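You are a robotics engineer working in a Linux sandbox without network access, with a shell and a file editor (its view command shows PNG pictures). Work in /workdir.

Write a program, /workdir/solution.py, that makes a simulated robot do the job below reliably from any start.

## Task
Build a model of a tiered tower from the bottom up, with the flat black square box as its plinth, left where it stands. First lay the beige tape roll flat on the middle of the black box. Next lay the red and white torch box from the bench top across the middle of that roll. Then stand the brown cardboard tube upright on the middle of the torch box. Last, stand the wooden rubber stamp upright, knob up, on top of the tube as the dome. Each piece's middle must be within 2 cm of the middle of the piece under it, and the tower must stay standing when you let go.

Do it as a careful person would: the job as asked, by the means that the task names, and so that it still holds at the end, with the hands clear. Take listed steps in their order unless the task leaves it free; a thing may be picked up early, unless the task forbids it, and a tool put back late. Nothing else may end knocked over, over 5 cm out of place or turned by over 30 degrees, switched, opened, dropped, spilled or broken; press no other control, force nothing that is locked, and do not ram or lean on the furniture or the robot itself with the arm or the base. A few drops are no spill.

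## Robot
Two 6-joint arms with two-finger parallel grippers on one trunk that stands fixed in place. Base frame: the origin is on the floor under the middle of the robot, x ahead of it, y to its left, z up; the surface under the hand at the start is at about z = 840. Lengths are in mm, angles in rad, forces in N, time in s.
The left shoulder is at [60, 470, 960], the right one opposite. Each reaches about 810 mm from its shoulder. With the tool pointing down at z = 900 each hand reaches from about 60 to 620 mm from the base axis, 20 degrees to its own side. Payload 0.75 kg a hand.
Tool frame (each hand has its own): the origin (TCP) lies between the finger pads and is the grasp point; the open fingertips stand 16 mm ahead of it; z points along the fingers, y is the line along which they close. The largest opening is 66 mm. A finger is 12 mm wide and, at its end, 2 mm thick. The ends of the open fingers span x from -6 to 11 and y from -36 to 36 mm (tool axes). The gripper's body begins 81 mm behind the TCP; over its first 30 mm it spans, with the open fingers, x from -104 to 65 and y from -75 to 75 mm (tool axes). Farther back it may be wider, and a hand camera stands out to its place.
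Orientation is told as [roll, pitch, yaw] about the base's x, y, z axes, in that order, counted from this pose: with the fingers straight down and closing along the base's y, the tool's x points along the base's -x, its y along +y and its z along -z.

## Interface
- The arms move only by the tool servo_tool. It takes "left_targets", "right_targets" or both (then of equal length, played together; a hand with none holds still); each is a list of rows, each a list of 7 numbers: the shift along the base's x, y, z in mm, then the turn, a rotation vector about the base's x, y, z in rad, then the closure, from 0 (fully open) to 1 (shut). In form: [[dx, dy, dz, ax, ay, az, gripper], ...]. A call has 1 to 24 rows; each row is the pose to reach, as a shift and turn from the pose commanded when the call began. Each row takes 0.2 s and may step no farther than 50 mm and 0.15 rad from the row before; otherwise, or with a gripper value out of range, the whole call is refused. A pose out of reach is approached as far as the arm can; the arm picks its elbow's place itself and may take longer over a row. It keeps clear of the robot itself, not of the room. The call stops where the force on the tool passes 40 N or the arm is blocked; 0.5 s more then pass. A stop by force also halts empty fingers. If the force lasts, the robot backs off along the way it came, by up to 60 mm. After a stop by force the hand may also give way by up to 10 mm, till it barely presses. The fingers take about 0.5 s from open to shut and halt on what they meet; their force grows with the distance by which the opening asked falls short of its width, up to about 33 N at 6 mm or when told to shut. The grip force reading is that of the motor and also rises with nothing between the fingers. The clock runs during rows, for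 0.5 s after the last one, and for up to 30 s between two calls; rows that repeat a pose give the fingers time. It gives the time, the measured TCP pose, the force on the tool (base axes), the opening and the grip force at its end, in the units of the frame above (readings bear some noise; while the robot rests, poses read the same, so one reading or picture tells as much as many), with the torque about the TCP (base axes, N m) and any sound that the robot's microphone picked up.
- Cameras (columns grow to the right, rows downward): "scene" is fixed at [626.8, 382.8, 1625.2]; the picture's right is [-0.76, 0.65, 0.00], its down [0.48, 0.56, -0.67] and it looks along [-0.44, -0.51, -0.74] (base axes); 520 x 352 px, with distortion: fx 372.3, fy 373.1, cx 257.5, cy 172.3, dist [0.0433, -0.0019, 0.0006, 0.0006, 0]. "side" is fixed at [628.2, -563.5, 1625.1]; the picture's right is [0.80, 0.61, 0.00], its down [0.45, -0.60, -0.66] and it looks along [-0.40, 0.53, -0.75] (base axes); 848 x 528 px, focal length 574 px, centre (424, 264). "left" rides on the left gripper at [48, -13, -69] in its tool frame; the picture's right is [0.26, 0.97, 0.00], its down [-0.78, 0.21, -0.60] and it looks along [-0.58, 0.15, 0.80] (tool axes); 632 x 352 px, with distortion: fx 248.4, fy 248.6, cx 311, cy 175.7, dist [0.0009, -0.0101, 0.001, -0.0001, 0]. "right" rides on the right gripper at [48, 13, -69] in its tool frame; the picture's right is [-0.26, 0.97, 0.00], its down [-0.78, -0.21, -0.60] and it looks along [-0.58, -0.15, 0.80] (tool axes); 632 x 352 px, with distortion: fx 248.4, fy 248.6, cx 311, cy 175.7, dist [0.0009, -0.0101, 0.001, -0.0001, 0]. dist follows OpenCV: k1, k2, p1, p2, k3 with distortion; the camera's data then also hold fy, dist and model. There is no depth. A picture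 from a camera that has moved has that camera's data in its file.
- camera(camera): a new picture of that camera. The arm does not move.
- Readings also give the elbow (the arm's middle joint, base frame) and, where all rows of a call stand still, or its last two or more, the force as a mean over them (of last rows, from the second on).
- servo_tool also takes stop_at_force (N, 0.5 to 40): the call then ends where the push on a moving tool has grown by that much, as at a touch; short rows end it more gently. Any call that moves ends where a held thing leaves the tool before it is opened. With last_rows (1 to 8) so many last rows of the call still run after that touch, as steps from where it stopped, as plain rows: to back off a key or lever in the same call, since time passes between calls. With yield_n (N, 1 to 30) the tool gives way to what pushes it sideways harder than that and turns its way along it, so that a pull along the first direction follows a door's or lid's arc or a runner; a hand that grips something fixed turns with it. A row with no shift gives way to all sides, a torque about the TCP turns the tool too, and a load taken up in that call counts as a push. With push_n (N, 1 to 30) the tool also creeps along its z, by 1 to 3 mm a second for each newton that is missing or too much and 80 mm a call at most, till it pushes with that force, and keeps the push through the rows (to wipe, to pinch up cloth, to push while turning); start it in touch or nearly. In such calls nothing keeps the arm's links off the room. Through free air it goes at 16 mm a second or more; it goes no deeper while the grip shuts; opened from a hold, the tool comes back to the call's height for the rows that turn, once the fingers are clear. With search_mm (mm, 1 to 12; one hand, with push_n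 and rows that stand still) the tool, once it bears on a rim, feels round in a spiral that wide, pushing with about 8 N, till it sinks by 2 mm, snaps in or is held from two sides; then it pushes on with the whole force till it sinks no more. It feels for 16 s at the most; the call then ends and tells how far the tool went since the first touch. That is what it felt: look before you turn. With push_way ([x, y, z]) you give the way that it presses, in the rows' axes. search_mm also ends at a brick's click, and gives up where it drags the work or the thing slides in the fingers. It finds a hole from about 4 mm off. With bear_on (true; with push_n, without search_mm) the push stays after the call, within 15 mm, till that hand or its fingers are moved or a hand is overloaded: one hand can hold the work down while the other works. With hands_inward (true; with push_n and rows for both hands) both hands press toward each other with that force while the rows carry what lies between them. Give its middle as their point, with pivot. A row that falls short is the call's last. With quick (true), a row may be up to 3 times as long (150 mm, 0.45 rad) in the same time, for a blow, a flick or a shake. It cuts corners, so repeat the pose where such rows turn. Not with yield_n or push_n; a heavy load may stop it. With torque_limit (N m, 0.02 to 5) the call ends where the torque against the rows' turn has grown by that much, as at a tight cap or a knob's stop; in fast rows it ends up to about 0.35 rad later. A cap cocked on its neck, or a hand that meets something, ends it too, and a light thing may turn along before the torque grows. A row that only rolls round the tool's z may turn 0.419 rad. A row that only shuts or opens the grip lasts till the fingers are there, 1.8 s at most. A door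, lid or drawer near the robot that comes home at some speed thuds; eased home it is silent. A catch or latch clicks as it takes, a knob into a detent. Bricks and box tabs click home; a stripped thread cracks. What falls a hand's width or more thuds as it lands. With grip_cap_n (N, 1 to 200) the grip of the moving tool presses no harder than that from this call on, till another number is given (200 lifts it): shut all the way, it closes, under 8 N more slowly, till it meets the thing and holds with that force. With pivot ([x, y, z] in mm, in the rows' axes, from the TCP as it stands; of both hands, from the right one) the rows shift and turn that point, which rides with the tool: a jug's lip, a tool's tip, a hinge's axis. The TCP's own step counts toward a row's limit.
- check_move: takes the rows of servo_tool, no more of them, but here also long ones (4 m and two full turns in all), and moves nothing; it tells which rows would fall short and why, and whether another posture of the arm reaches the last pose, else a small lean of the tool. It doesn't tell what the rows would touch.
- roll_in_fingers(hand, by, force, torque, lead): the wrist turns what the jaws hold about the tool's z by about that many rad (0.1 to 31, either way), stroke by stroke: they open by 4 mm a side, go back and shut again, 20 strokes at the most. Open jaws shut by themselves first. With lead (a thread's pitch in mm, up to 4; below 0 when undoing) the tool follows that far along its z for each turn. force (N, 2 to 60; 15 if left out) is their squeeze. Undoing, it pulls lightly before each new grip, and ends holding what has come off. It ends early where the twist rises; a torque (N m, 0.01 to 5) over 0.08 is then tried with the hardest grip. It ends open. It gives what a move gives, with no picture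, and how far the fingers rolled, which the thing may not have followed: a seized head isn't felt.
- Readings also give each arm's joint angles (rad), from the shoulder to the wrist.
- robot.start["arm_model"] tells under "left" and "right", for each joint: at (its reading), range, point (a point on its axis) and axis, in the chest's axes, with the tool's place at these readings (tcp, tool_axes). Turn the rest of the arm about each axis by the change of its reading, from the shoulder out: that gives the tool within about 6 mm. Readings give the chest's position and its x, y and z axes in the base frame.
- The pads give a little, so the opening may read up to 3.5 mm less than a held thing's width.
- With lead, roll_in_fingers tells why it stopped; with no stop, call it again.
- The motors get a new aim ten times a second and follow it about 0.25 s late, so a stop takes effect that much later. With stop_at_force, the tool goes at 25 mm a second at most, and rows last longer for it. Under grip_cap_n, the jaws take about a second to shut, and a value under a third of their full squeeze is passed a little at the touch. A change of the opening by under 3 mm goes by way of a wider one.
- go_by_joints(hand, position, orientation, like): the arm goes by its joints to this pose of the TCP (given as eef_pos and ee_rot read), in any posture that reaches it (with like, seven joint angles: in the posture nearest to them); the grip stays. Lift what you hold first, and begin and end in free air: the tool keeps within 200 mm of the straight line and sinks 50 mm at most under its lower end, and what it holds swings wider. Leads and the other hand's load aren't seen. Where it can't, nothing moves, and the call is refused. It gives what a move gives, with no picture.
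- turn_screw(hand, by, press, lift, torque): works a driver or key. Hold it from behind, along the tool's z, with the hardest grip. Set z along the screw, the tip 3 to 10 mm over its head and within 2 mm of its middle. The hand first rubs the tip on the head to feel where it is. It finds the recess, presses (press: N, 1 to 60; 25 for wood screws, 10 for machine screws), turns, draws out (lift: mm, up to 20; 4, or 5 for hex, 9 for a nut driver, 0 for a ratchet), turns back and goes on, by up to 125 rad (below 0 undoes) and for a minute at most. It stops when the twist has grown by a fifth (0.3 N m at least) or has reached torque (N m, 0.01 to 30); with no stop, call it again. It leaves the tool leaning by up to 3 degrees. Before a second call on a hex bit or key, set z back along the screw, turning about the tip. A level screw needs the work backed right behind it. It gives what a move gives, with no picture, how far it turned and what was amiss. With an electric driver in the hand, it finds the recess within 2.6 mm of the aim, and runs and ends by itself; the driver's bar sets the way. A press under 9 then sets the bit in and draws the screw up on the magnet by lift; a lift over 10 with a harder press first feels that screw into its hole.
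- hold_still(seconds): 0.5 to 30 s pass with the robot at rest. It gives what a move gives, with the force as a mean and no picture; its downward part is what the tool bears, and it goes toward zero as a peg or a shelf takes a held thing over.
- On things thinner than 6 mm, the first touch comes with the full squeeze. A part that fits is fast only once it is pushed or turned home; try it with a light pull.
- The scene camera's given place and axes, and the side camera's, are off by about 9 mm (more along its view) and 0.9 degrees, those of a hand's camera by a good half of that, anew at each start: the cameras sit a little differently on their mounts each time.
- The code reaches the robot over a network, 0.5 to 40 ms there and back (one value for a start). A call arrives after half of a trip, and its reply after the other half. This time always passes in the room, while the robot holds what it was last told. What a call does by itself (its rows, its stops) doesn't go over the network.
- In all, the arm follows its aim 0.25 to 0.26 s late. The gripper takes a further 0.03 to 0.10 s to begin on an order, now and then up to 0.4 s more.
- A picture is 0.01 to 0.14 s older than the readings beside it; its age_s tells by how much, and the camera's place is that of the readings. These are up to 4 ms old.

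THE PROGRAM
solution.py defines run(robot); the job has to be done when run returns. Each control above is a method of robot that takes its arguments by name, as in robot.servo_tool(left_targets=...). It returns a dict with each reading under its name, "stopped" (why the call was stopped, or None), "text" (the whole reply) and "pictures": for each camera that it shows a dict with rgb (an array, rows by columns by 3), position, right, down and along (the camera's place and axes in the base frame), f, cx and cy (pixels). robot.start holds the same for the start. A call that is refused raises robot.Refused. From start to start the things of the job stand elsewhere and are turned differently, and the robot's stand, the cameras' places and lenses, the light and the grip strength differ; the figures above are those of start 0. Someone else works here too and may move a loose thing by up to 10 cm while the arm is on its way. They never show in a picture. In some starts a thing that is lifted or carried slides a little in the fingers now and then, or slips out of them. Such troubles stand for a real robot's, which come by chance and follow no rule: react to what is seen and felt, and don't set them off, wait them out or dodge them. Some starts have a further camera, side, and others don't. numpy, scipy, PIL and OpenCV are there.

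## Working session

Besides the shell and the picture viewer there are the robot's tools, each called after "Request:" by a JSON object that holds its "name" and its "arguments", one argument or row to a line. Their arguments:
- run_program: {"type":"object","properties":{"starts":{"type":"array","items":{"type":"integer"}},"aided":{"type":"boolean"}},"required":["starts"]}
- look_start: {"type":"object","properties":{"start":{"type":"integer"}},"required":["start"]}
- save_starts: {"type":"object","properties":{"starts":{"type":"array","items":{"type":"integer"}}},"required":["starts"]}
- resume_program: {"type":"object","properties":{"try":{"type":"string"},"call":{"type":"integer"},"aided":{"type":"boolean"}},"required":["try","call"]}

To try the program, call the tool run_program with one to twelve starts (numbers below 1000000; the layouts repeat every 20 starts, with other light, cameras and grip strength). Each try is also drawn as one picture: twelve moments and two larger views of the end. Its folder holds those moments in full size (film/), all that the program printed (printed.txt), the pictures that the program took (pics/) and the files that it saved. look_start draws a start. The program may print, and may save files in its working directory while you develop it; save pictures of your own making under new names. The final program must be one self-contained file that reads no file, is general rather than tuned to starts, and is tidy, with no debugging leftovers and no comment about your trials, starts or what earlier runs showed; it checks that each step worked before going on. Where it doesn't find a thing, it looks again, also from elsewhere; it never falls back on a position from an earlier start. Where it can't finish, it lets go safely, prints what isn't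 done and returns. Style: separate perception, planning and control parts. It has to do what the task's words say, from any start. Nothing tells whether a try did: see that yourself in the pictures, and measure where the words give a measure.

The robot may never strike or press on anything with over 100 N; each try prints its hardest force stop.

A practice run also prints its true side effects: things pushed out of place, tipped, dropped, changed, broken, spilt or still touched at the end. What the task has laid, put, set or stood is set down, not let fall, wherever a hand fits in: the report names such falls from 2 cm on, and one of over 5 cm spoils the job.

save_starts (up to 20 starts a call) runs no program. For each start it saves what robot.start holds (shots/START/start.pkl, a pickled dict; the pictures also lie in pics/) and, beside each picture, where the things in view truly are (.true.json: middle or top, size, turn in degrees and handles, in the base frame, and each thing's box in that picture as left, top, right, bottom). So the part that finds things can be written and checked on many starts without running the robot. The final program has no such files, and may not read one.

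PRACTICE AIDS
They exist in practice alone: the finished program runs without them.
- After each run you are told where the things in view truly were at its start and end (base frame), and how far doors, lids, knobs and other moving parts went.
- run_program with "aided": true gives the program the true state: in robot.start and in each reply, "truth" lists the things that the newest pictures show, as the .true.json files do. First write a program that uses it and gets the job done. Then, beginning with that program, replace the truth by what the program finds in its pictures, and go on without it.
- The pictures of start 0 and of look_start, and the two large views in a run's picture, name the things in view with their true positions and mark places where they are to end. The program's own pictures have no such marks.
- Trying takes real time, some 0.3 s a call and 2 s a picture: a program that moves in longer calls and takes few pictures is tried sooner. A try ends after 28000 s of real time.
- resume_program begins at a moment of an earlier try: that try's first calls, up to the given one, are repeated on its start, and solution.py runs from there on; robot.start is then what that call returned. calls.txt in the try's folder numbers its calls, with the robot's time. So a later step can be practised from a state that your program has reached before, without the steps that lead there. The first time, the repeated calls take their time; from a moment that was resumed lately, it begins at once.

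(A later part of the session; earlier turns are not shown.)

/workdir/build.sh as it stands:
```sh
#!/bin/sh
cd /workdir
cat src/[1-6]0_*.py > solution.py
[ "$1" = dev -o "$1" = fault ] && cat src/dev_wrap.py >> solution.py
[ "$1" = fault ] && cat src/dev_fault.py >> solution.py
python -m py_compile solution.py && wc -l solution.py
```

Request:
{"name": "run_program", "arguments": {
  "starts": [312,313,314,315,316,317,318,319,320,321,322,323]
}}

```text
start 312: the program ran to its end; ended at 343 s after 184 calls; force stops 0; side effects: none; picture: runs/013_start312/film.png
truly, at the start (base frame, mm): beige tape roll middle [358.0, 199.0, 864.0], turned -24.0 degrees; flat dark box middle [430.0, 0.0, 865.0], turned -90.0 degrees; torch box middle [406.0, -217.0, 865.0], turned -90.0 degrees; empty label core middle [467.0, 142.0, 892.0], turned 78.0 degrees; rubber stamp middle [468.0, -243.0, 879.0], turned -90.0 degrees; small carton front flap middle [577.0, -385.0, 995.0], turned to 104.0 degrees (shut 0.0, open 110.0); small carton left flap middle [645.0, -293.0, 990.0], turned to 108.0 degrees (shut 0.0, open 110.0)
truly, at the end (base frame, mm): beige tape roll middle [430.0, 1.0, 914.0], turned -58.0 degrees; flat dark box middle [430.0, 0.0, 865.0], turned -90.0 degrees; torch box middle [429.0, 1.0, 963.0], turned 28.0 degrees; empty label core middle [429.0, 2.0, 1040.0], turned 27.0 degrees; rubber stamp middle [427.0, 0.0, 1131.0], turned -39.0 degrees; small carton front flap middle [577.0, -385.0, 995.0], turned to 104.0 degrees (shut 0.0, open 110.0); small carton left flap middle [645.0, -293.0, 990.0], turned to 108.0 degrees (shut 0.0, open 110.0); small carton right flap middle [645.0, -472.0, 991.0], turned to 98.0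 degrees (shut 0.0, open 110.0); small carton back flap middle [712.0, -385.0, 995.0], turned to 102.0 degrees (shut 0.0, open 110.0); small carton middle [645.0, -385.0, 902.0], turned -90.0 degrees
truly, parts that move: small carton front flap turns from 0 (shut) to 110 (open) degrees: 104 at the start, 104 to 104 on the way, 104 at the end; small carton left flap turns from 0 (shut) to 110 (open) degrees: 108 at the start, 108 to 108 on the way, 108 at the end; small carton right flap turns from 0 (shut) to 110 (open) degrees: 98 at the start, 98 to 98 on the way, 98 at the end; small carton back flap turns from 0 (shut) to 110 (open) degrees: 102 at the start, 102 to 102 on the way, 102 at the end
Done: the tower stands.

start 313: the program ran to its end; ended at 319 s after 181 calls; force stops 0; side effects: none; picture: runs/013_start313/film.png
truly, at the start (base frame, mm): beige tape roll middle [339.0, 154.0, 864.0], turned 125.0 degrees; flat dark box middle [410.0, -89.0, 865.0], turned 3.0 degrees; torch box middle [344.0, -379.0, 865.0], turned -90.0 degrees; empty label core middle [486.0, 83.0, 892.0], turned 114.0 degrees; rubber stamp middle [467.0, -300.0, 879.0], turned -90.0 degrees; small carton front flap middle [527.0, -435.0, 995.0], turned to 104.0 degrees (shut 0.0, open 110.0); small carton left flap middle [595.0, -343.0, 990.0], turned to 108.0 degrees (shut 0.0, open 110.0); small carton middle [595.0, -435.0, 902.0], turned -90.0 degrees
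truly, at the end (base frame, mm): beige tape roll middle [411.0, -88.0, 914.0], turned 91.0 degrees; flat dark box middle [410.0, -89.0, 865.0], turned 3.0 degrees; torch box middle [410.0, -89.0, 963.0], turned -133.0 degrees; empty label core middle [408.0, -88.0, 1040.0], turned 53.0 degrees; rubber stamp middle [406.0, -88.0, 1131.0], turned -43.0 degrees; small carton front flap middle [527.0, -435.0, 995.0], turned to 104.0 degrees (shut 0.0, open 110.0); small carton left flap middle [595.0, -343.0, 990.0], turned to 108.0 degrees (shut 0.0, open 110.0); small carton right flap middle [595.0, -522.0, 991.0], turned to 98.0 degrees (shut 0.0, open 110.0); large carton front flap middle [495.0, 690.0, 1143.0], turned to 213.3 degrees (shut 0.0, open 150.0); ochre carton front flap middle [467.0, 696.0, 1104.0], turned to 218.2 degrees (shut 0.0, open 150.0); wide carton front flap middle [444.0, 688.0, 1048.0], turned to 221.2 degrees (shut 0.0, open 150.0); small carton back flap middle [662.0, -435.0, 995.0], turned to 102.0 degrees (shut 0.0, open 110.0); tall carton front flap middle [525.0, 689.0, 1183.0], turned to 211.3 degrees (shut 0.0, open 150.0); small carton middle [595.0, -435.0, 902.0], turned -90.0 degrees; huge carton front flap middle [431.0, 702.0, 981.0], turned to 236.0 degrees (shut 0.0, open 150.0)
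truly, parts that move: small carton front flap turns from 0 (shut) to 110 (open) degrees: 104 at the start, 104 to 104 on the way, 104 at the end; small carton left flap turns from 0 (shut) to 110 (open) degrees: 108 at the start, 108 to 108 on the way, 108 at the end; small carton right flap turns from 0 (shut) to 110 (open) degrees: 98 at the start, 98 to 98 on the way, 98 at the end; small carton back flap turns from 0 (shut) to 110 (open) degrees: 102 at the start, 102 to 102 on the way, 102 at the end; huge carton right flap turns from 0 (shut) to 150 (open) degrees: 241 at the start, 241 to 241 on the way, 241 at the end; large carton front flap turns from 0 (shut) to 150 (open) degrees: 213.3 at the start, 213.3 to 213.3 on the way, 213.3 at the end; ochre carton front flap turns from 0 (shut) to 150 (open) degrees: 218.2 at the start, 218.2 to 218.2 on the way, 218.2 at the end; wide carton front flap turns from 0 (shut) to 150 (open) degrees: 221.2 at the start, 221.2 to 221.2 on the way, 221.2 at the end
Done: the tower stands.

start 314: the program ran to its end; ended at 313 s after 187 calls; force stops 0; side effects: none; picture: runs/013_start314/film.png
truly, at the start (base frame, mm): beige tape roll middle [420.0, 272.0, 864.0], turned -97.0 degrees; flat dark box middle [430.0, 50.0, 865.0], turned -90.0 degrees; torch box middle [374.0, -255.0, 865.0], turned -90.0 degrees; empty label core middle [548.0, 201.0, 892.0], turned -52.0 degrees; rubber stamp middle [436.0, -227.0, 879.0], turned -90.0 degrees; small carton front flap middle [577.0, -335.0, 995.0], turned to 104.0 degrees (shut 0.0, open 110.0); small carton left flap middle [645.0, -243.0, 990.0], turned to 108.0 degrees (shut 0.0, open 110.0)
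truly, at the end (base frame, mm): beige tape roll middle [429.0, 50.0, 914.0], turned -125.0 degrees; flat dark box middle [430.0, 50.0, 865.0], turned -90.0 degrees; torch box middle [427.0, 51.0, 963.0], turned -126.0 degrees; empty label core middle [427.0, 50.0, 1040.0], turned -91.0 degrees; rubber stamp middle [424.0, 50.0, 1131.0], turned -34.0 degrees; small carton front flap middle [577.0, -335.0, 995.0], turned to 104.0 degrees (shut 0.0, open 110.0); small carton right flap middle [645.0, -422.0, 991.0], turned to 98.0 degrees (shut 0.0, open 110.0); small carton left flap middle [645.0, -243.0, 990.0], turned to 108.0 degrees (shut 0.0, open 110.0); small carton back flap middle [712.0, -335.0, 995.0], turned to 102.0 degrees (shut 0.0, open 110.0); small carton middle [645.0, -335.0, 902.0], turned -90.0 degrees
truly, parts that move: small carton front flap turns from 0 (shut) to 110 (open) degrees: 104 at the start, 104 to 104 on the way, 104 at the end; small carton left flap turns from 0 (shut) to 110 (open) degrees: 108 at the start, 108 to 108 on the way, 108 at the end; small carton right flap turns from 0 (shut) to 110 (open) degrees: 98 at the start, 98 to 98 on the way, 98 at the end; small carton back flap turns from 0 (shut) to 110 (open) degrees: 102 at the start, 102 to 102 on the way, 102 at the end; huge carton right flap turns from 0 (shut) to 150 (open) degrees: 241 at the start, 241 to 241 on the way, 241 at the end; wide carton right flap turns from 0 (shut) to 150 (open) degrees: 226.2 at the start, 226.2 to 226.2 on the way, 226.2 at the end
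Done: the tower stands.

start 315: the program ran to its end; ended at 369 s after 224 calls; force stops 0; side effects: none; picture: runs/013_start315/film.png
truly, at the start (base frame, mm): beige tape roll middle [358.0, 183.0, 864.0], turned 78.0 degrees; flat dark box middle [430.0, 0.0, 865.0], turned -90.0 degrees; torch box middle [376.0, -239.0, 865.0], turned -90.0 degrees; empty label core middle [459.0, 211.0, 892.0], turned -137.0 degrees; rubber stamp middle [511.0, -186.0, 879.0], turned -90.0 degrees; small carton front flap middle [577.0, -385.0, 995.0], turned to 104.0 degrees (shut 0.0, open 110.0); small carton left flap middle [645.0, -293.0, 990.0], turned to 108.0 degrees (shut 0.0, open 110.0)
truly, at the end (base frame, mm): beige tape roll middle [430.0, 0.0, 914.0], turned 68.0 degrees; flat dark box middle [430.0, 0.0, 865.0], turned -90.0 degrees; torch box middle [427.0, 1.0, 963.0], turned -128.0 degrees; empty label core middle [426.0, 1.0, 1040.0], turned 175.0 degrees; rubber stamp middle [426.0, 0.0, 1131.0], turned -36.0 degrees; small carton front flap middle [577.0, -385.0, 995.0], turned to 104.0 degrees (shut 0.0, open 110.0); small carton left flap middle [645.0, -293.0, 990.0], turned to 108.0 degrees (shut 0.0, open 110.0); small carton right flap middle [645.0, -472.0, 991.0], turned to 98.0 degrees (shut 0.0, open 110.0); small carton back flap middle [712.0, -385.0, 995.0], turned to 102.0 degrees (shut 0.0, open 110.0); small carton middle [645.0, -385.0, 902.0], turned -90.0 degrees
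truly, parts that move: small carton front flap turns from 0 (shut) to 110 (open) degrees: 104 at the start, 104 to 104 on the way, 104 at the end; small carton left flap turns from 0 (shut) to 110 (open) degrees: 108 at the start, 108 to 108 on the way, 108 at the end; small carton right flap turns from 0 (shut) to 110 (open) degrees: 98 at the start, 98 to 98 on the way, 98 at the end; small carton back flap turns from 0 (shut) to 110 (open) degrees: 102 at the start, 102 to 102 on the way, 102 at the end; huge carton right flap turns from 0 (shut) to 150 (open) degrees: 241 at the start, 241 to 241 on the way, 241 at the end
Taking stock: the left hand was stopped: stopped in row 5 (left hand): the held thing left the tool; the commanded pose is now the measured one.
Done: the tower stands.

start 316: the program ran to its end; ended at 350 s after 191 calls; force stops 0; side effects: none; picture: runs/013_start316/film.png
truly, at the start (base frame, mm): beige tape roll middle [420.0, 190.0, 864.0], turned -90.0 degrees; flat dark box middle [475.0, -24.0, 865.0], turned 106.0 degrees; torch box middle [453.0, -274.0, 865.0], turned -90.0 degrees; empty label core middle [515.0, 200.0, 892.0], turned -34.0 degrees; rubber stamp middle [526.0, -206.0, 879.0], turned -90.0 degrees
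truly, at the end (base frame, mm): beige tape roll middle [478.0, -21.0, 914.0], turned -120.0 degrees; flat dark box middle [475.0, -24.0, 865.0], turned 106.0 degrees; torch box middle [477.0, -22.0, 963.0], turned -145.0 degrees; empty label core middle [477.0, -22.0, 1040.0], turned -86.0 degrees; rubber stamp middle [475.0, -24.0, 1131.0], turned -43.0 degrees; small carton front flap middle [627.0, -385.0, 995.0], turned to 104.0 degrees (shut 0.0, open 110.0); small carton left flap middle [695.0, -293.0, 990.0], turned to 108.0 degrees (shut 0.0, open 110.0); small carton right flap middle [695.0, -472.0, 991.0], turned to 98.0 degrees (shut 0.0, open 110.0)
truly, parts that move: small carton front flap turns from 0 (shut) to 110 (open) degrees: 104 at the start, 104 to 104 on the way, 104 at the end; small carton left flap turns from 0 (shut) to 110 (open) degrees: 108 at the start, 108 to 108 on the way, 108 at the end; small carton right flap turns from 0 (shut) to 110 (open) degrees: 98 at the start, 98 to 98 on the way, 98 at the end; small carton back flap turns from 0 (shut) to 110 (open) degrees: 102 at the start, 102 to 102 on the way, 102 at the end; huge carton right flap turns from 0 (shut) to 150 (open) degrees: 241 at the start, 241 to 241 on the way, 241 at the end
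Done: the tower stands.

start 317: the program ran to its end; ended at 402 s after 228 calls; force stops 0; side effects: none; picture: runs/013_start317/film.png
truly, at the start (base frame, mm): beige tape roll middle [338.0, 143.0, 864.0], turned -90.0 degrees; flat dark box middle [433.0, -43.0, 865.0], turned 85.0 degrees; torch box middle [349.0, -237.0, 865.0], turned -90.0 degrees; empty label core middle [457.0, 132.0, 892.0], turned -90.0 degrees; rubber stamp middle [460.0, -341.0, 879.0], turned -90.0 degrees; small carton front flap middle [577.0, -435.0, 995.0], turned to 104.0 degrees (shut 0.0, open 110.0); small carton left flap middle [645.0, -343.0, 990.0], turned to 108.0 degrees (shut 0.0, open 110.0)
truly, at the end (base frame, mm): beige tape roll middle [428.0, -37.0, 914.0], turned -118.0 degrees; flat dark box middle [433.0, -43.0, 865.0], turned 85.0 degrees; torch box middle [428.0, -38.0, 963.0], turned -167.0 degrees; empty label core middle [427.0, -36.0, 1040.0], turned -135.0 degrees; rubber stamp middle [425.0, -35.0, 1131.0], turned -42.0 degrees; small carton front flap middle [577.0, -435.0, 995.0], turned to 104.0 degrees (shut 0.0, open 110.0); small carton left flap middle [645.0, -343.0, 990.0], turned to 108.0 degrees (shut 0.0, open 110.0); wide carton front flap middle [494.0, 688.0, 1048.0], turned to 221.2 degrees (shut 0.0, open 150.0); ochre carton front flap middle [517.0, 696.0, 1104.0], turned to 218.2 degrees (shut 0.0, open 150.0); large carton front flap middle [545.0, 690.0, 1143.0], turned to 213.3 degrees (shut 0.0, open 150.0); small carton right flap middle [645.0, -522.0, 991.0], turned to 98.0 degrees (shut 0.0, open 110.0); tall carton front flap middle [575.0, 689.0, 1183.0], turned to 211.3 degrees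 (shut 0.0, open 150.0); huge carton front flap middle [481.0, 702.0, 981.0], turned to 236.0 degrees (shut 0.0, open 150.0)
truly, parts that move: small carton front flap turns from 0 (shut) to 110 (open) degrees: 104 at the start, 104 to 104 on the way, 104 at the end; small carton left flap turns from 0 (shut) to 110 (open) degrees: 108 at the start, 108 to 108 on the way, 108 at the end; small carton back flap turns from 0 (shut) to 110 (open) degrees: 102 at the start, 102 to 102 on the way, 102 at the end; small carton right flap turns from 0 (shut) to 110 (open) degrees: 98 at the start, 98 to 98 on the way, 98 at the end; wide carton front flap turns from 0 (shut) to 150 (open) degrees: 221.2 at the start, 221.2 to 221.2 on the way, 221.2 at the end; ochre carton front flap turns from 0 (shut) to 150 (open) degrees: 218.2 at the start, 218.2 to 218.2 on the way, 218.2 at the end; large carton front flap turns from 0 (shut) to 150 (open) degrees: 213.3 at the start, 213.3 to 213.3 on the way, 213.3 at the end; tall carton front flap turns from 0 (shut) to 150 (open) degrees: 211.3 at the start, 211.3 to 211.3 on the way, 211.3 at the end
Taking stock: the torch box has slid in the fingers.
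Done: the tower stands.

start 318: the program ran to its end; ended at 302 s after 185 calls; force stops 0; side effects: none; picture: runs/013_start318/film.png
truly, at the start (base frame, mm): beige tape roll middle [408.0, 253.0, 864.0], turned 85.0 degrees; flat dark box middle [455.0, 13.0, 865.0], turned 87.0 degrees; torch box middle [378.0, -202.0, 865.0], turned -90.0 degrees; empty label core middle [554.0, 182.0, 892.0], turned -179.0 degrees; rubber stamp middle [548.0, -247.0, 879.0], turned -90.0 degrees
truly, at the end (base frame, mm): beige tape roll middle [455.0, 14.0, 914.0], turned 78.0 degrees; flat dark box middle [455.0, 13.0, 865.0], turned 87.0 degrees; torch box middle [452.0, 15.0, 963.0], turned -117.0 degrees; empty label core middle [451.0, 15.0, 1040.0], turned 123.0 degrees; rubber stamp middle [450.0, 13.0, 1131.0], turned -39.0 degrees; small carton front flap middle [627.0, -385.0, 995.0], turned to 104.0 degrees (shut 0.0, open 110.0); small carton left flap middle [695.0, -293.0, 990.0], turned to 108.0 degrees (shut 0.0, open 110.0); small carton right flap middle [695.0, -472.0, 991.0], turned to 98.0 degrees (shut 0.0, open 110.0)
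truly, parts that move: small carton front flap turns from 0 (shut) to 110 (open) degrees: 104 at the start, 104 to 104 on the way, 104 at the end; small carton left flap turns from 0 (shut) to 110 (open) degrees: 108 at the start, 108 to 108 on the way, 108 at the end; small carton right flap turns from 0 (shut) to 110 (open) degrees: 98 at the start, 98 to 98 on the way, 98 at the end; small carton back flap turns from 0 (shut) to 110 (open) degrees: 102 at the start, 102 to 102 on the way, 102 at the end; huge carton right flap turns from 0 (shut) to 150 (open) degrees: 241 at the start, 241 to 241 on the way, 241 at the end; wide carton right flap turns from 0 (shut) to 150 (open) degrees: 226.2 at the start, 226.2 to 226.2 on the way, 226.2 at the end
Done: the tower stands.

start 319: the program ran to its end; ended at 343 s after 196 calls; force stops 0; side effects: none; picture: runs/013_start319/film.png
truly, at the start (base frame, mm): beige tape roll middle [427.0, 215.0, 864.0], turned 163.0 degrees; flat dark box middle [463.0, 6.0, 865.0], turned 176.0 degrees; torch box middle [397.0, -218.0, 865.0], turned -90.0 degrees; empty label core middle [562.0, 236.0, 892.0], turned -106.0 degrees; rubber stamp middle [587.0, -244.0, 879.0], turned -90.0 degrees
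truly, at the end (base frame, mm): beige tape roll middle [461.0, 5.0, 914.0], turned 125.0 degrees; flat dark box middle [463.0, 6.0, 865.0], turned 176.0 degrees; torch box middle [463.0, 4.0, 963.0], turned -144.0 degrees; empty label core middle [461.0, 4.0, 1040.0], turned -144.0 degrees; rubber stamp middle [459.0, 2.0, 1131.0], turned -42.0 degrees; small carton front flap middle [627.0, -385.0, 995.0], turned to 104.0 degrees (shut 0.0, open 110.0); small carton left flap middle [695.0, -293.0, 990.0], turned to 108.0 degrees (shut 0.0, open 110.0); small carton right flap middle [695.0, -472.0, 991.0], turned to 98.0 degrees (shut 0.0, open 110.0)
truly, parts that move: small carton front flap turns from 0 (shut) to 110 (open) degrees: 104 at the start, 104 to 104 on the way, 104 at the end; small carton left flap turns from 0 (shut) to 110 (open) degrees: 108 at the start, 108 to 108 on the way, 108 at the end; small carton right flap turns from 0 (shut) to 110 (open) degrees: 98 at the start, 98 to 98 on the way, 98 at the end; small carton back flap turns from 0 (shut) to 110 (open) degrees: 102 at the start, 102 to 102 on the way, 102 at the end; huge carton right flap turns from 0 (shut) to 150 (open) degrees: 241 at the start, 241 to 241 on the way, 241 at the end; wide carton right flap turns from 0 (shut) to 150 (open) degrees: 226.2 at the start, 226.2 to 226.2 on the way, 226.2 at the end; ochre carton right flap turns from 0 (shut) to 150 (open) degrees: 217.2 at the start, 217.2 to 217.2 on the way, 217.2 at the end
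Taking stock: the tape roll has moved.
Done: the tower stands.

start 320: the program ran to its end; ended at 343 s after 193 calls; force stops 0; side effects: none; picture: runs/013_start320/film.png
truly, at the start (base frame, mm): beige tape roll middle [367.0, 180.0, 864.0], turned -3.0 degrees; flat dark box middle [399.0, -25.0, 865.0], turned 94.0 degrees; torch box middle [326.0, -346.0, 865.0], turned -90.0 degrees; empty label core middle [477.0, 145.0, 892.0], turned -112.0 degrees; rubber stamp middle [531.0, -242.0, 879.0], turned -90.0 degrees
truly, at the end (base frame, mm): beige tape roll middle [400.0, -24.0, 914.0], turned -43.0 degrees; flat dark box middle [399.0, -25.0, 865.0], turned 94.0 degrees; torch box middle [400.0, -23.0, 963.0], turned -103.0 degrees; empty label core middle [399.0, -23.0, 1040.0], turned -113.0 degrees; rubber stamp middle [397.0, -23.0, 1131.0], turned -37.0 degrees; small carton front flap middle [577.0, -435.0, 995.0], turned to 104.0 degrees (shut 0.0, open 110.0); small carton left flap middle [645.0, -343.0, 990.0], turned to 108.0 degrees (shut 0.0, open 110.0); wide carton front flap middle [494.0, 688.0, 1048.0], turned to 221.2 degrees (shut 0.0, open 150.0); ochre carton front flap middle [517.0, 696.0, 1104.0], turned to 218.2 degrees (shut 0.0, open 150.0); small carton right flap middle [645.0, -522.0, 991.0], turned to 98.0 degrees (shut 0.0, open 110.0); large carton front flap middle [545.0, 690.0, 1143.0], turned to 213.3 degrees (shut 0.0, open 150.0); tall carton front flap middle [575.0, 689.0, 1183.0], turned to 211.3 degrees (shut 0.0, open 150.0); small carton back flap middle [712.0, -435.0, 995.0], turned to 102.0 degrees (shut 0.0, open 110.0); huge carton front flap middle [481.0, 702.0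, 981.0], turned to 236.0 degrees (shut 0.0, open 150.0); small carton middle [645.0, -435.0, 902.0], turned -90.0 degrees
truly, parts that move: small carton front flap turns from 0 (shut) to 110 (open) degrees: 104 at the start, 104 to 104 on the way, 104 at the end; small carton left flap turns from 0 (shut) to 110 (open) degrees: 108 at the start, 108 to 108 on the way, 108 at the end; small carton right flap turns from 0 (shut) to 110 (open) degrees: 98 at the start, 98 to 98 on the way, 98 at the end; small carton back flap turns from 0 (shut) to 110 (open) degrees: 102 at the start, 102 to 102 on the way, 102 at the end; huge carton right flap turns from 0 (shut) to 150 (open) degrees: 241 at the start, 241 to 241 on the way, 241 at the end; huge carton front flap turns from 0 (shut) to 150 (open) degrees: 236 at the start, 236 to 236 on the way, 236 at the end; wide carton front flap turns from 0 (shut) to 150 (open) degrees: 221.2 at the start, 221.2 to 221.2 on the way, 221.2 at the end; ochre carton front flap turns from 0 (shut) to 150 (open) degrees: 218.2 at the start, 218.2 to 218.2 on the way, 218.2 at the end
Taking stock: the tape roll has moved.
Done: the tower stands.

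start 321: the program ran to its end; ended at 313 s after 192 calls; force stops 0; side effects: none; picture: runs/013_start321/film.png
truly, at the start (base frame, mm): beige tape roll middle [384.0, 251.0, 864.0], turned -37.0 degrees; flat dark box middle [420.0, -21.0, 865.0], turned -93.0 degrees; torch box middle [399.0, -209.0, 865.0], turned -90.0 degrees; empty label core middle [532.0, 193.0, 892.0], turned -117.0 degrees; rubber stamp middle [536.0, -177.0, 879.0], turned -90.0 degrees; small carton front flap middle [577.0, -385.0, 995.0], turned to 104.0 degrees (shut 0.0, open 110.0); small carton left flap middle [645.0, -293.0, 990.0], turned to 108.0 degrees (shut 0.0, open 110.0)
truly, at the end (base frame, mm): beige tape roll middle [421.0, -21.0, 914.0], turned -68.0 degrees; flat dark box middle [420.0, -21.0, 865.0], turned -93.0 degrees; torch box middle [419.0, -20.0, 963.0], turned -117.0 degrees; empty label core middle [419.0, -21.0, 1040.0], turned -167.0 degrees; rubber stamp middle [419.0, -22.0, 1131.0], turned -39.0 degrees; small carton front flap middle [577.0, -385.0, 995.0], turned to 104.0 degrees (shut 0.0, open 110.0); small carton left flap middle [645.0, -293.0, 990.0], turned to 108.0 degrees (shut 0.0, open 110.0); small carton right flap middle [645.0, -472.0, 991.0], turned to 98.0 degrees (shut 0.0, open 110.0); small carton back flap middle [712.0, -385.0, 995.0], turned to 102.0 degrees (shut 0.0, open 110.0); small carton middle [645.0, -385.0, 902.0], turned -90.0 degrees; wide carton front flap middle [494.0, 738.0, 1048.0], turned to 221.2 degrees (shut 0.0, open 150.0)
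truly, parts that move: small carton front flap turns from 0 (shut) to 110 (open) degrees: 104 at the start, 104 to 104 on the way, 104 at the end; small carton left flap turns from 0 (shut) to 110 (open) degrees: 108 at the start, 108 to 108 on the way, 108 at the end; small carton right flap turns from 0 (shut) to 110 (open) degrees: 98 at the start, 98 to 98 on the way, 98 at the end; small carton back flap turns from 0 (shut) to 110 (open) degrees: 102 at the start, 102 to 102 on the way, 102 at the end; huge carton right flap turns from 0 (shut) to 150 (open) degrees: 241 at the start, 241 to 241 on the way, 241 at the end; wide carton right flap turns from 0 (shut) to 150 (open) degrees: 226.2 at the start, 226.2 to 226.2 on the way, 226.2 at the end; ochre carton right flap turns from 0 (shut) to 150 (open) degrees: 217.2 at the start, 217.2 to 217.2 on the way, 217.2 at the end; large carton right flap turns from 0 (shut) to 150 (open) degrees: 214.3 at the start, 214.3 to 214.3 on the way, 214.3 at the end
Done: the tower stands.

start 322: the program ran to its end; ended at 306 s after 180 calls; force stops 0; side effects: none; picture: runs/013_start322/film.png
truly, at the start (base frame, mm): beige tape roll middle [353.0, 195.0, 864.0], turned -151.0 degrees; flat dark box middle [430.0, 0.0, 865.0], turned -90.0 degrees; torch box middle [349.0, -300.0, 865.0], turned -90.0 degrees; empty label core middle [533.0, 241.0, 892.0], turned -119.0 degrees; rubber stamp middle [554.0, -288.0, 879.0], turned -90.0 degrees; small carton front flap middle [577.0, -385.0, 995.0], turned to 104.0 degrees (shut 0.0, open 110.0); small carton left flap middle [645.0, -293.0, 990.0], turned to 108.0 degrees (shut 0.0, open 110.0)
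truly, at the end (base frame, mm): beige tape roll middle [431.0, 2.0, 914.0], turned -144.0 degrees; flat dark box middle [430.0, 0.0, 865.0], turned -90.0 degrees; torch box middle [432.0, 3.0, 963.0], turned -141.0 degrees; empty label core middle [432.0, 3.0, 1040.0], turned -173.0 degrees; rubber stamp middle [431.0, 3.0, 1131.0], turned -39.0 degrees; small carton front flap middle [577.0, -385.0, 995.0], turned to 104.0 degrees (shut 0.0, open 110.0); small carton left flap middle [645.0, -293.0, 990.0], turned to 108.0 degrees (shut 0.0, open 110.0); small carton right flap middle [645.0, -472.0, 991.0], turned to 98.0 degrees (shut 0.0, open 110.0); small carton back flap middle [712.0, -385.0, 995.0], turned to 102.0 degrees (shut 0.0, open 110.0); small carton middle [645.0, -385.0, 902.0], turned -90.0 degrees
truly, parts that move: small carton front flap turns from 0 (shut) to 110 (open) degrees: 104 at the start, 104 to 104 on the way, 104 at the end; small carton left flap turns from 0 (shut) to 110 (open) degrees: 108 at the start, 108 to 108 on the way, 108 at the end; small carton right flap turns from 0 (shut) to 110 (open) degrees: 98 at the start, 98 to 98 on the way, 98 at the end; small carton back flap turns from 0 (shut) to 110 (open) degrees: 102 at the start, 102 to 102 on the way, 102 at the end; huge carton right flap turns from 0 (shut) to 150 (open) degrees: 241 at the start, 241 to 241 on the way, 241 at the end; wide carton right flap turns from 0 (shut) to 150 (open) degrees: 226.2 at the start, 226.2 to 226.2 on the way, 226.2 at the end; ochre carton right flap turns from 0 (shut) to 150 (open) degrees: 217.2 at the start, 217.2 to 217.2 on the way, 217.2 at the end; large carton right flap turns from 0 (shut) to 150 (open) degrees: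 214.3 at the start, 214.3 to 214.3 on the way, 214.3 at the end
Done: the tower stands.

start 323: the program ran to its end; ended at 296 s after 180 calls; force stops 0; side effects: none; picture: runs/013_start323/film.png
truly, at the start (base frame, mm): beige tape roll middle [338.0, 243.0, 864.0], turned -132.0 degrees; flat dark box middle [380.0, 50.0, 865.0], turned -90.0 degrees; torch box middle [341.0, -213.0, 865.0], turned -90.0 degrees; empty label core middle [474.0, 198.0, 892.0], turned -151.0 degrees; rubber stamp middle [472.0, -203.0, 879.0], turned -90.0 degrees; small carton left flap middle [595.0, -243.0, 990.0], turned to 108.0 degrees (shut 0.0, open 110.0); small carton front flap middle [527.0, -335.0, 995.0], turned to 104.0 degrees (shut 0.0, open 110.0)
truly, at the end (base frame, mm): beige tape roll middle [380.0, 50.0, 914.0], turned -142.0 degrees; flat dark box middle [380.0, 50.0, 865.0], turned -90.0 degrees; torch box middle [379.0, 50.0, 963.0], turned -110.0 degrees; empty label core middle [379.0, 50.0, 1040.0], turned 170.0 degrees; rubber stamp middle [376.0, 50.0, 1131.0], turned -32.0 degrees; small carton front flap middle [527.0, -335.0, 995.0], turned to 104.0 degrees (shut 0.0, open 110.0); small carton right flap middle [595.0, -422.0, 991.0], turned to 98.0 degrees (shut 0.0, open 110.0); small carton left flap middle [595.0, -243.0, 990.0], turned to 108.0 degrees (shut 0.0, open 110.0); small carton back flap middle [662.0, -335.0, 995.0], turned to 102.0 degrees (shut 0.0, open 110.0); small carton middle [595.0, -335.0, 902.0], turned -90.0 degrees
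truly, parts that move: small carton left flap turns from 0 (shut) to 110 (open) degrees: 108 at the start, 108 to 108 on the way, 108 at the end; small carton front flap turns from 0 (shut) to 110 (open) degrees: 104 at the start, 104 to 104 on the way, 104 at the end; small carton right flap turns from 0 (shut) to 110 (open) degrees: 98 at the start, 98 to 98 on the way, 98 at the end; small carton back flap turns from 0 (shut) to 110 (open) degrees: 102 at the start, 102 to 102 on the way, 102 at the end; huge carton right flap turns from 0 (shut) to 150 (open) degrees: 241 at the start, 241 to 241 on the way, 241 at the end
Done: the tower stands.
```

```bash
cd /workdir; ls runs/013_start315 runs/013_start315/film | head -30; ls runs/013_start315/pics | grep -v json | tail -8; grep -n "left the tool\|stopped" runs/013_start315/calls.txt | head -3 | cut -c1-200; python - <<'E'
import cv2,glob,numpy as np
ims=[]
for s in range(312,324):
    fs=sorted(f for f in glob.glob(f'runs/013_start{s}/pics/*_scene.*') if not f.endswith('json'))
    im=cv2.resize(cv2.imread(fs[-1]),(480,325));im=cv2.convertScaleAbs(im,alpha=1.35);cv2.putText(im,str(s),(5,22),0,.7,(0,255,255),2);ims.append(im)
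cv2.imwrite('v/ends.png',np.vstack([np.hstack(ims[i:i+4]) for i in (0,4,8)]))
E
```

```text
runs/013_start315:
calls.txt
film
film.png
pics
printed.txt
solution.py

runs/013_start315/film:
00_0s.png
01_45s.png
02_63s.png
03_105s.png
04_125s.png
05_152s.png
06_178s.png
07_213s.png
08_254s.png
09_301s.png
10_362s.png
11_369s.png
243_scene.png
244_side.png
245_left.png
246_right.png
249_scene.png
250_side.png
251_left.png
252_right.png
```

View /workdir/v/ends.png

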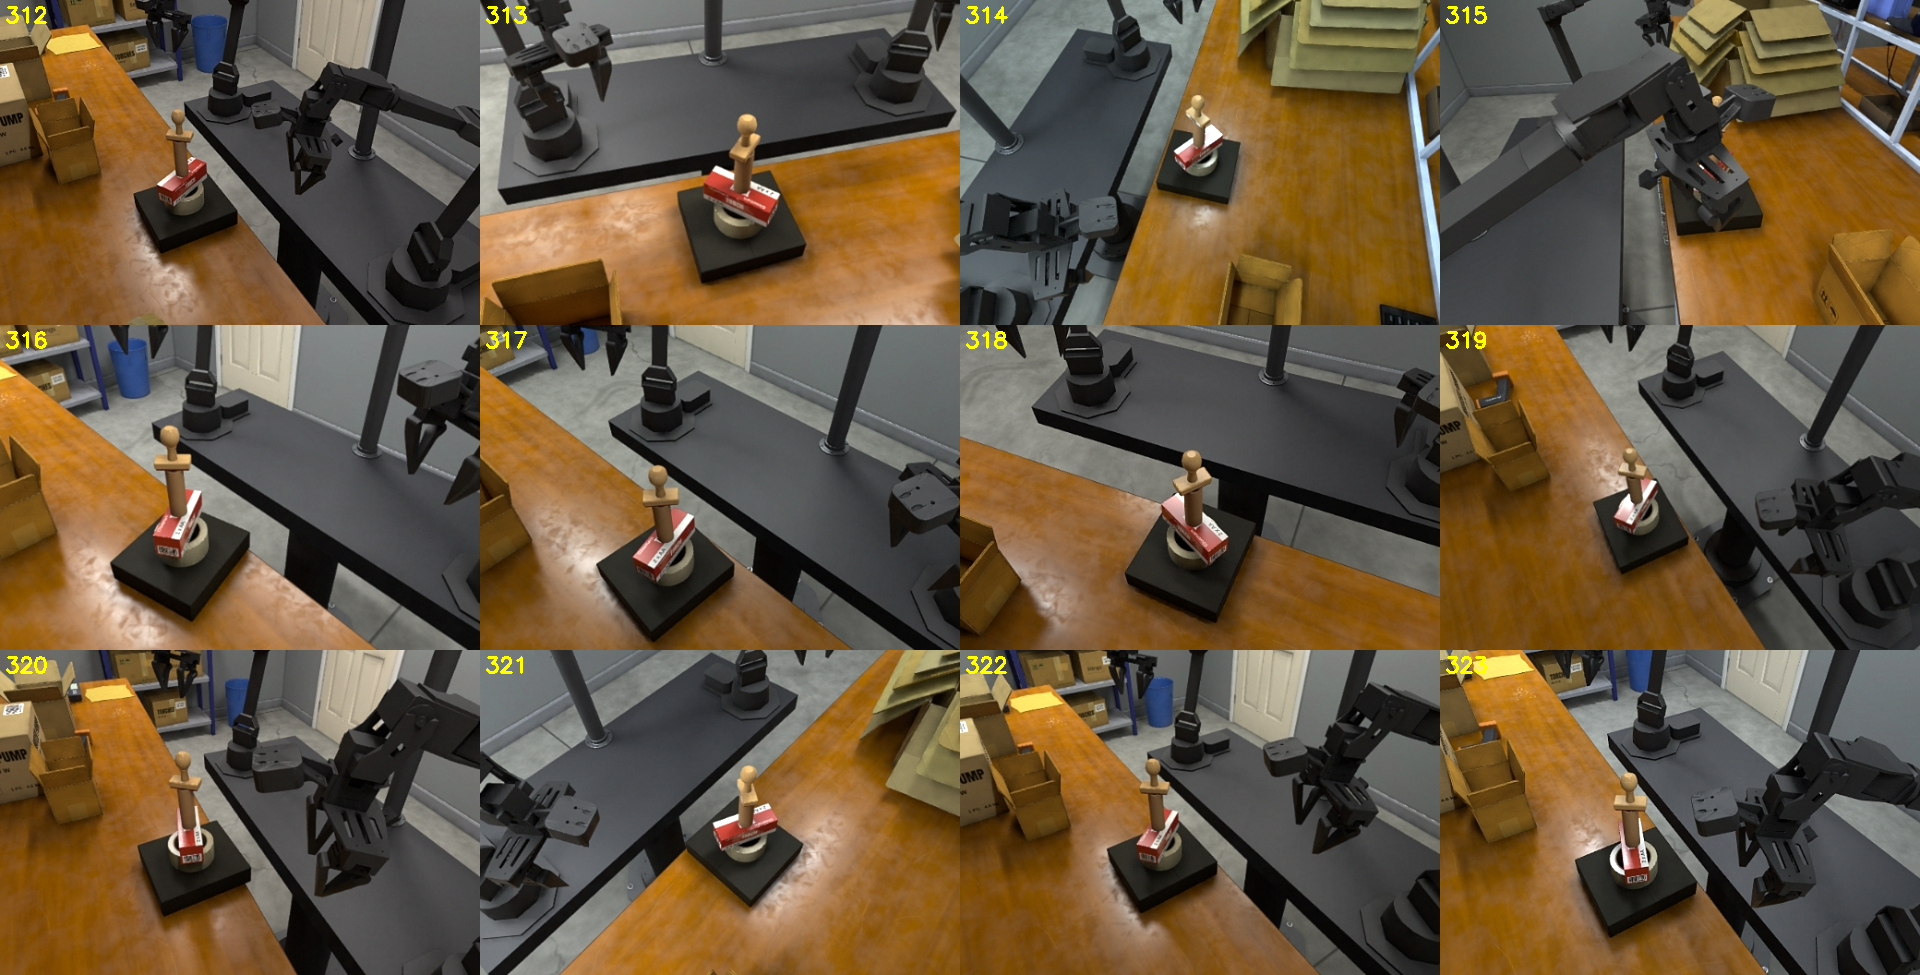

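View /workdir/runs/013_start315/film.png

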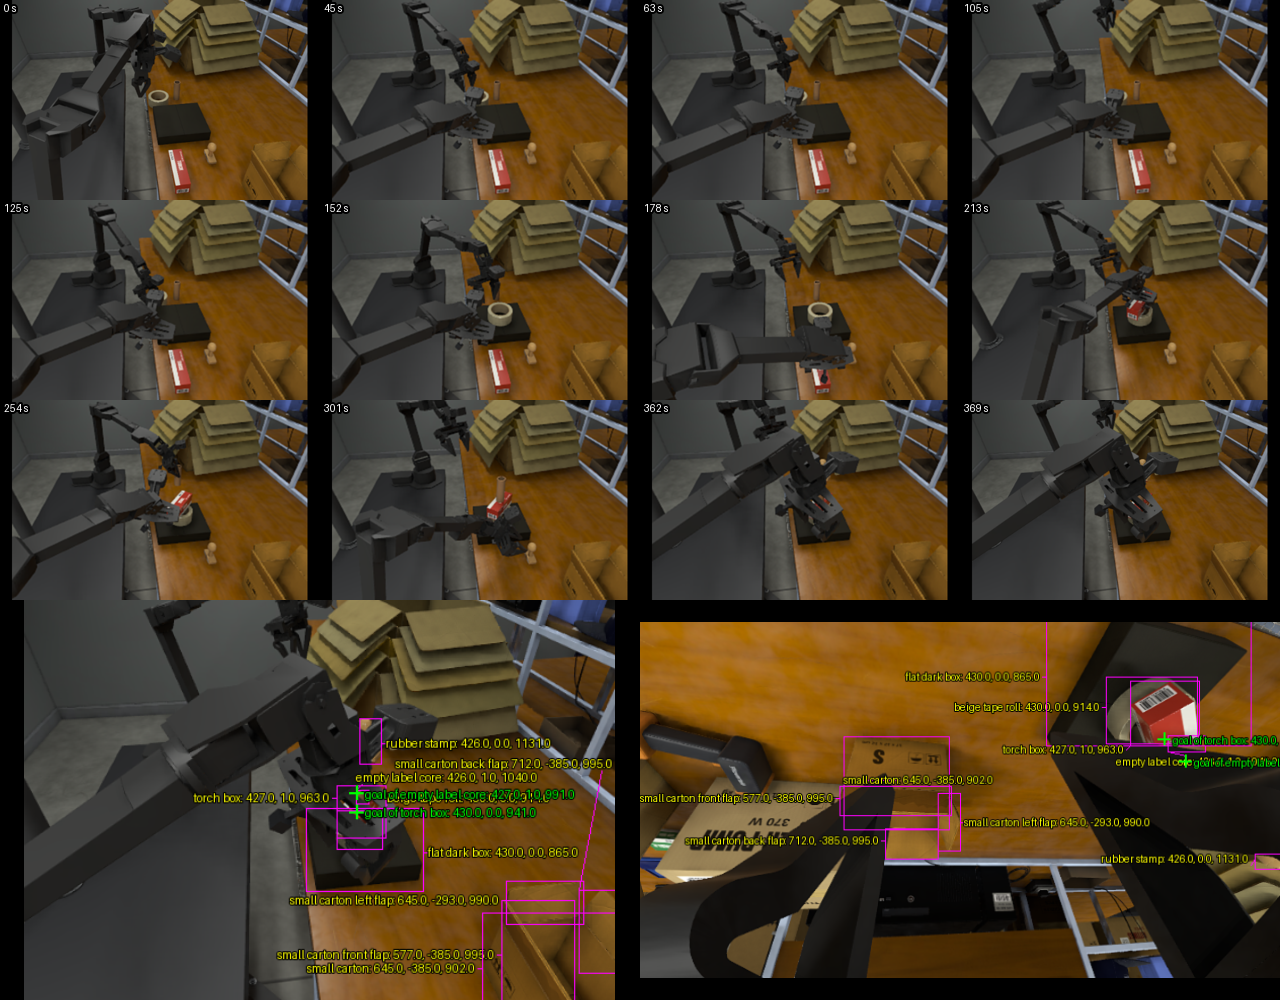

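```bash
cd /workdir && for r in runs/012_* runs/013_*; do echo -n "$(basename $r | cut -c10-):$(ls $r/pics | grep -c 'side.png') "; done; echo; sed -n 18,30p runs/013_start315/calls.txt | cut -c1-90; ls runs/013_start317/pics | grep png | head -32 | tr '\n' ' '; python - <<'E'
import cv2,glob,numpy as np
def rd(f,t):
    im=cv2.resize(cv2.imread(f),(632,380));cv2.putText(im,t,(5,22),0,.7,(0,255,255),2);return im
a=[rd('runs/013_start315/pics/250_side.png','315 end, side')]
fs=sorted(glob.glob('runs/013_start315/pics/*_side.png'));a.append(rd(fs[1] if '000' in fs[0] else fs[0],'315 after slip, side'))
fs=sorted(glob.glob('runs/013_start317/pics/*_right.png'))
a+= [rd(f,'317 '+f[-13:-4]) for f in fs[2:6]]
cv2.imwrite('v/m.png',np.vstack([np.hstack(a[i:i+2]) for i in (0,2,4)]))
E
```

```text
300:3 301:3 302:3 303:3 304:3 305:5 306:3 307:4 308:3 309:3 310:3 311:4 312:3 313:3 314:3 315:4 316:3 317:4 318:3 319:3 320:3 321:3 322:3 323:3 
18 55.1 s hold_still
19 55.1 s camera
20 57.6 s servo_tool
21 59.9 s servo_tool
22 60.9 s hold_still
23 63.3 s servo_tool
24 65.2 s servo_tool
25 66.3 s servo_tool
26 68.7 s servo_tool
27 71.3 s servo_tool
28 72.3 s hold_still
29 72.3 s camera
30 72.3 s camera
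000_left.png 000_right.png 000_scene.png 000_side.png 004_right.png 005_scene.png 006_side.png 010_right.png 014_left.png 019_left.png 022_left.png 026_left.png 029_left.png 034_left.png 039_right.png 040_left.png 044_right.png 045_left.png 049_right.png 050_left.png 054_right.png 055_left.png 061_right.png 062_left.png 066_left.png 069_right.png 073_right.png 076_right.png 080_right.png 083_right.png 087_right.png 091_right.png 
```

View /workdir/v/m.png

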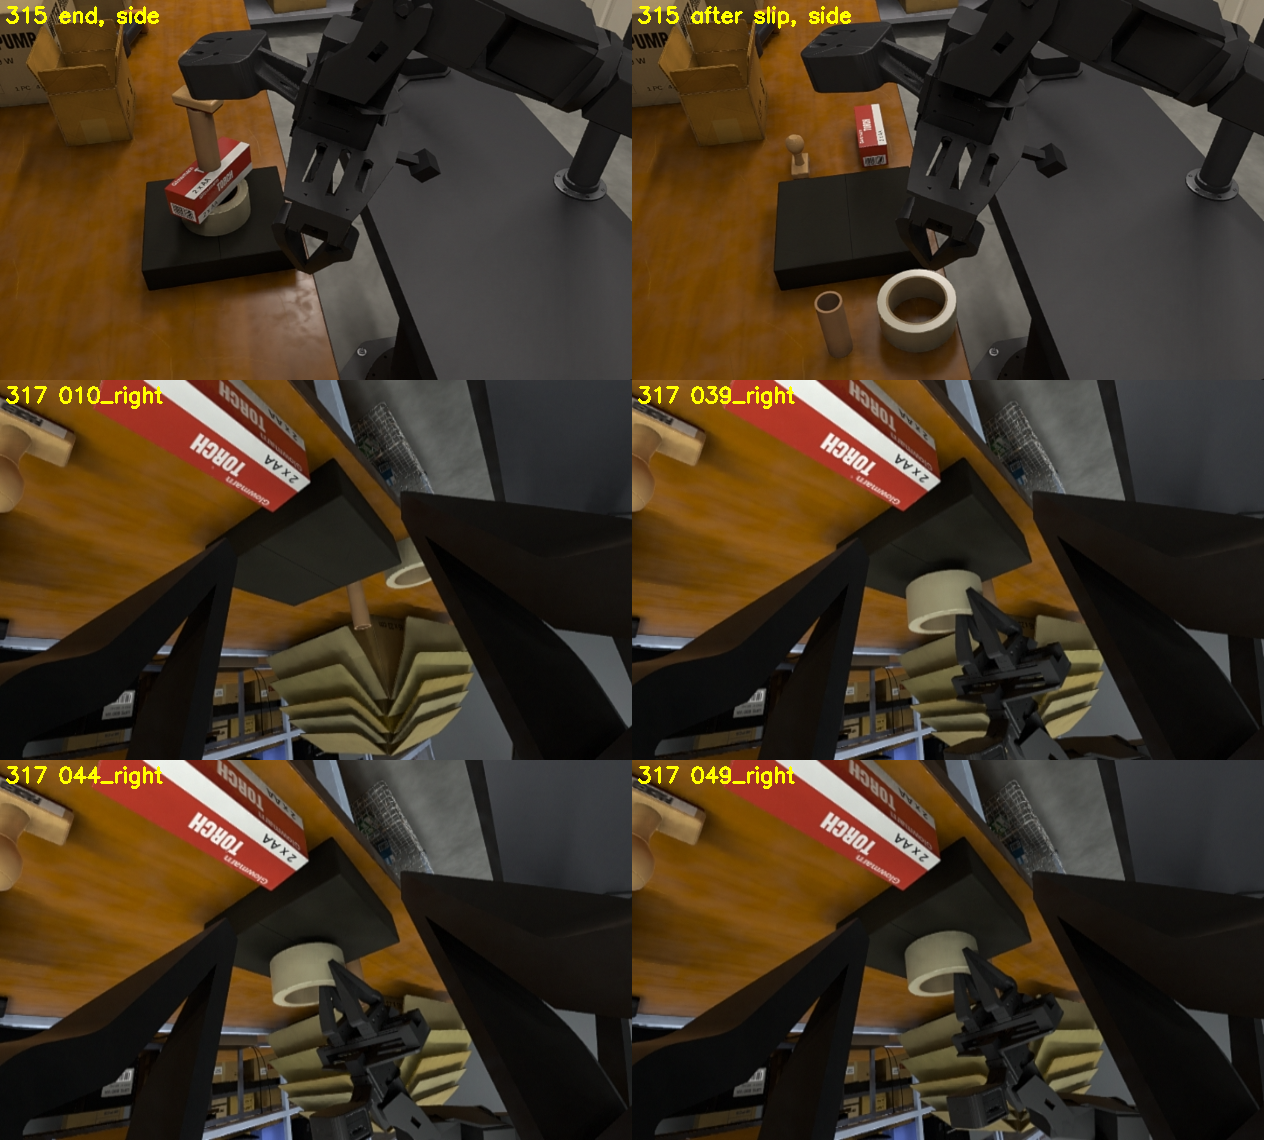

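```bash
cd /workdir && ./build.sh dev && cat >> solution.py <<'E'


_run_with_side = run


def run(robot):
    robot.start['pictures'].pop('side', None)
    _run_with_side(robot)
E
python -m py_compile solution.py
```

```text
2143 solution.py
```

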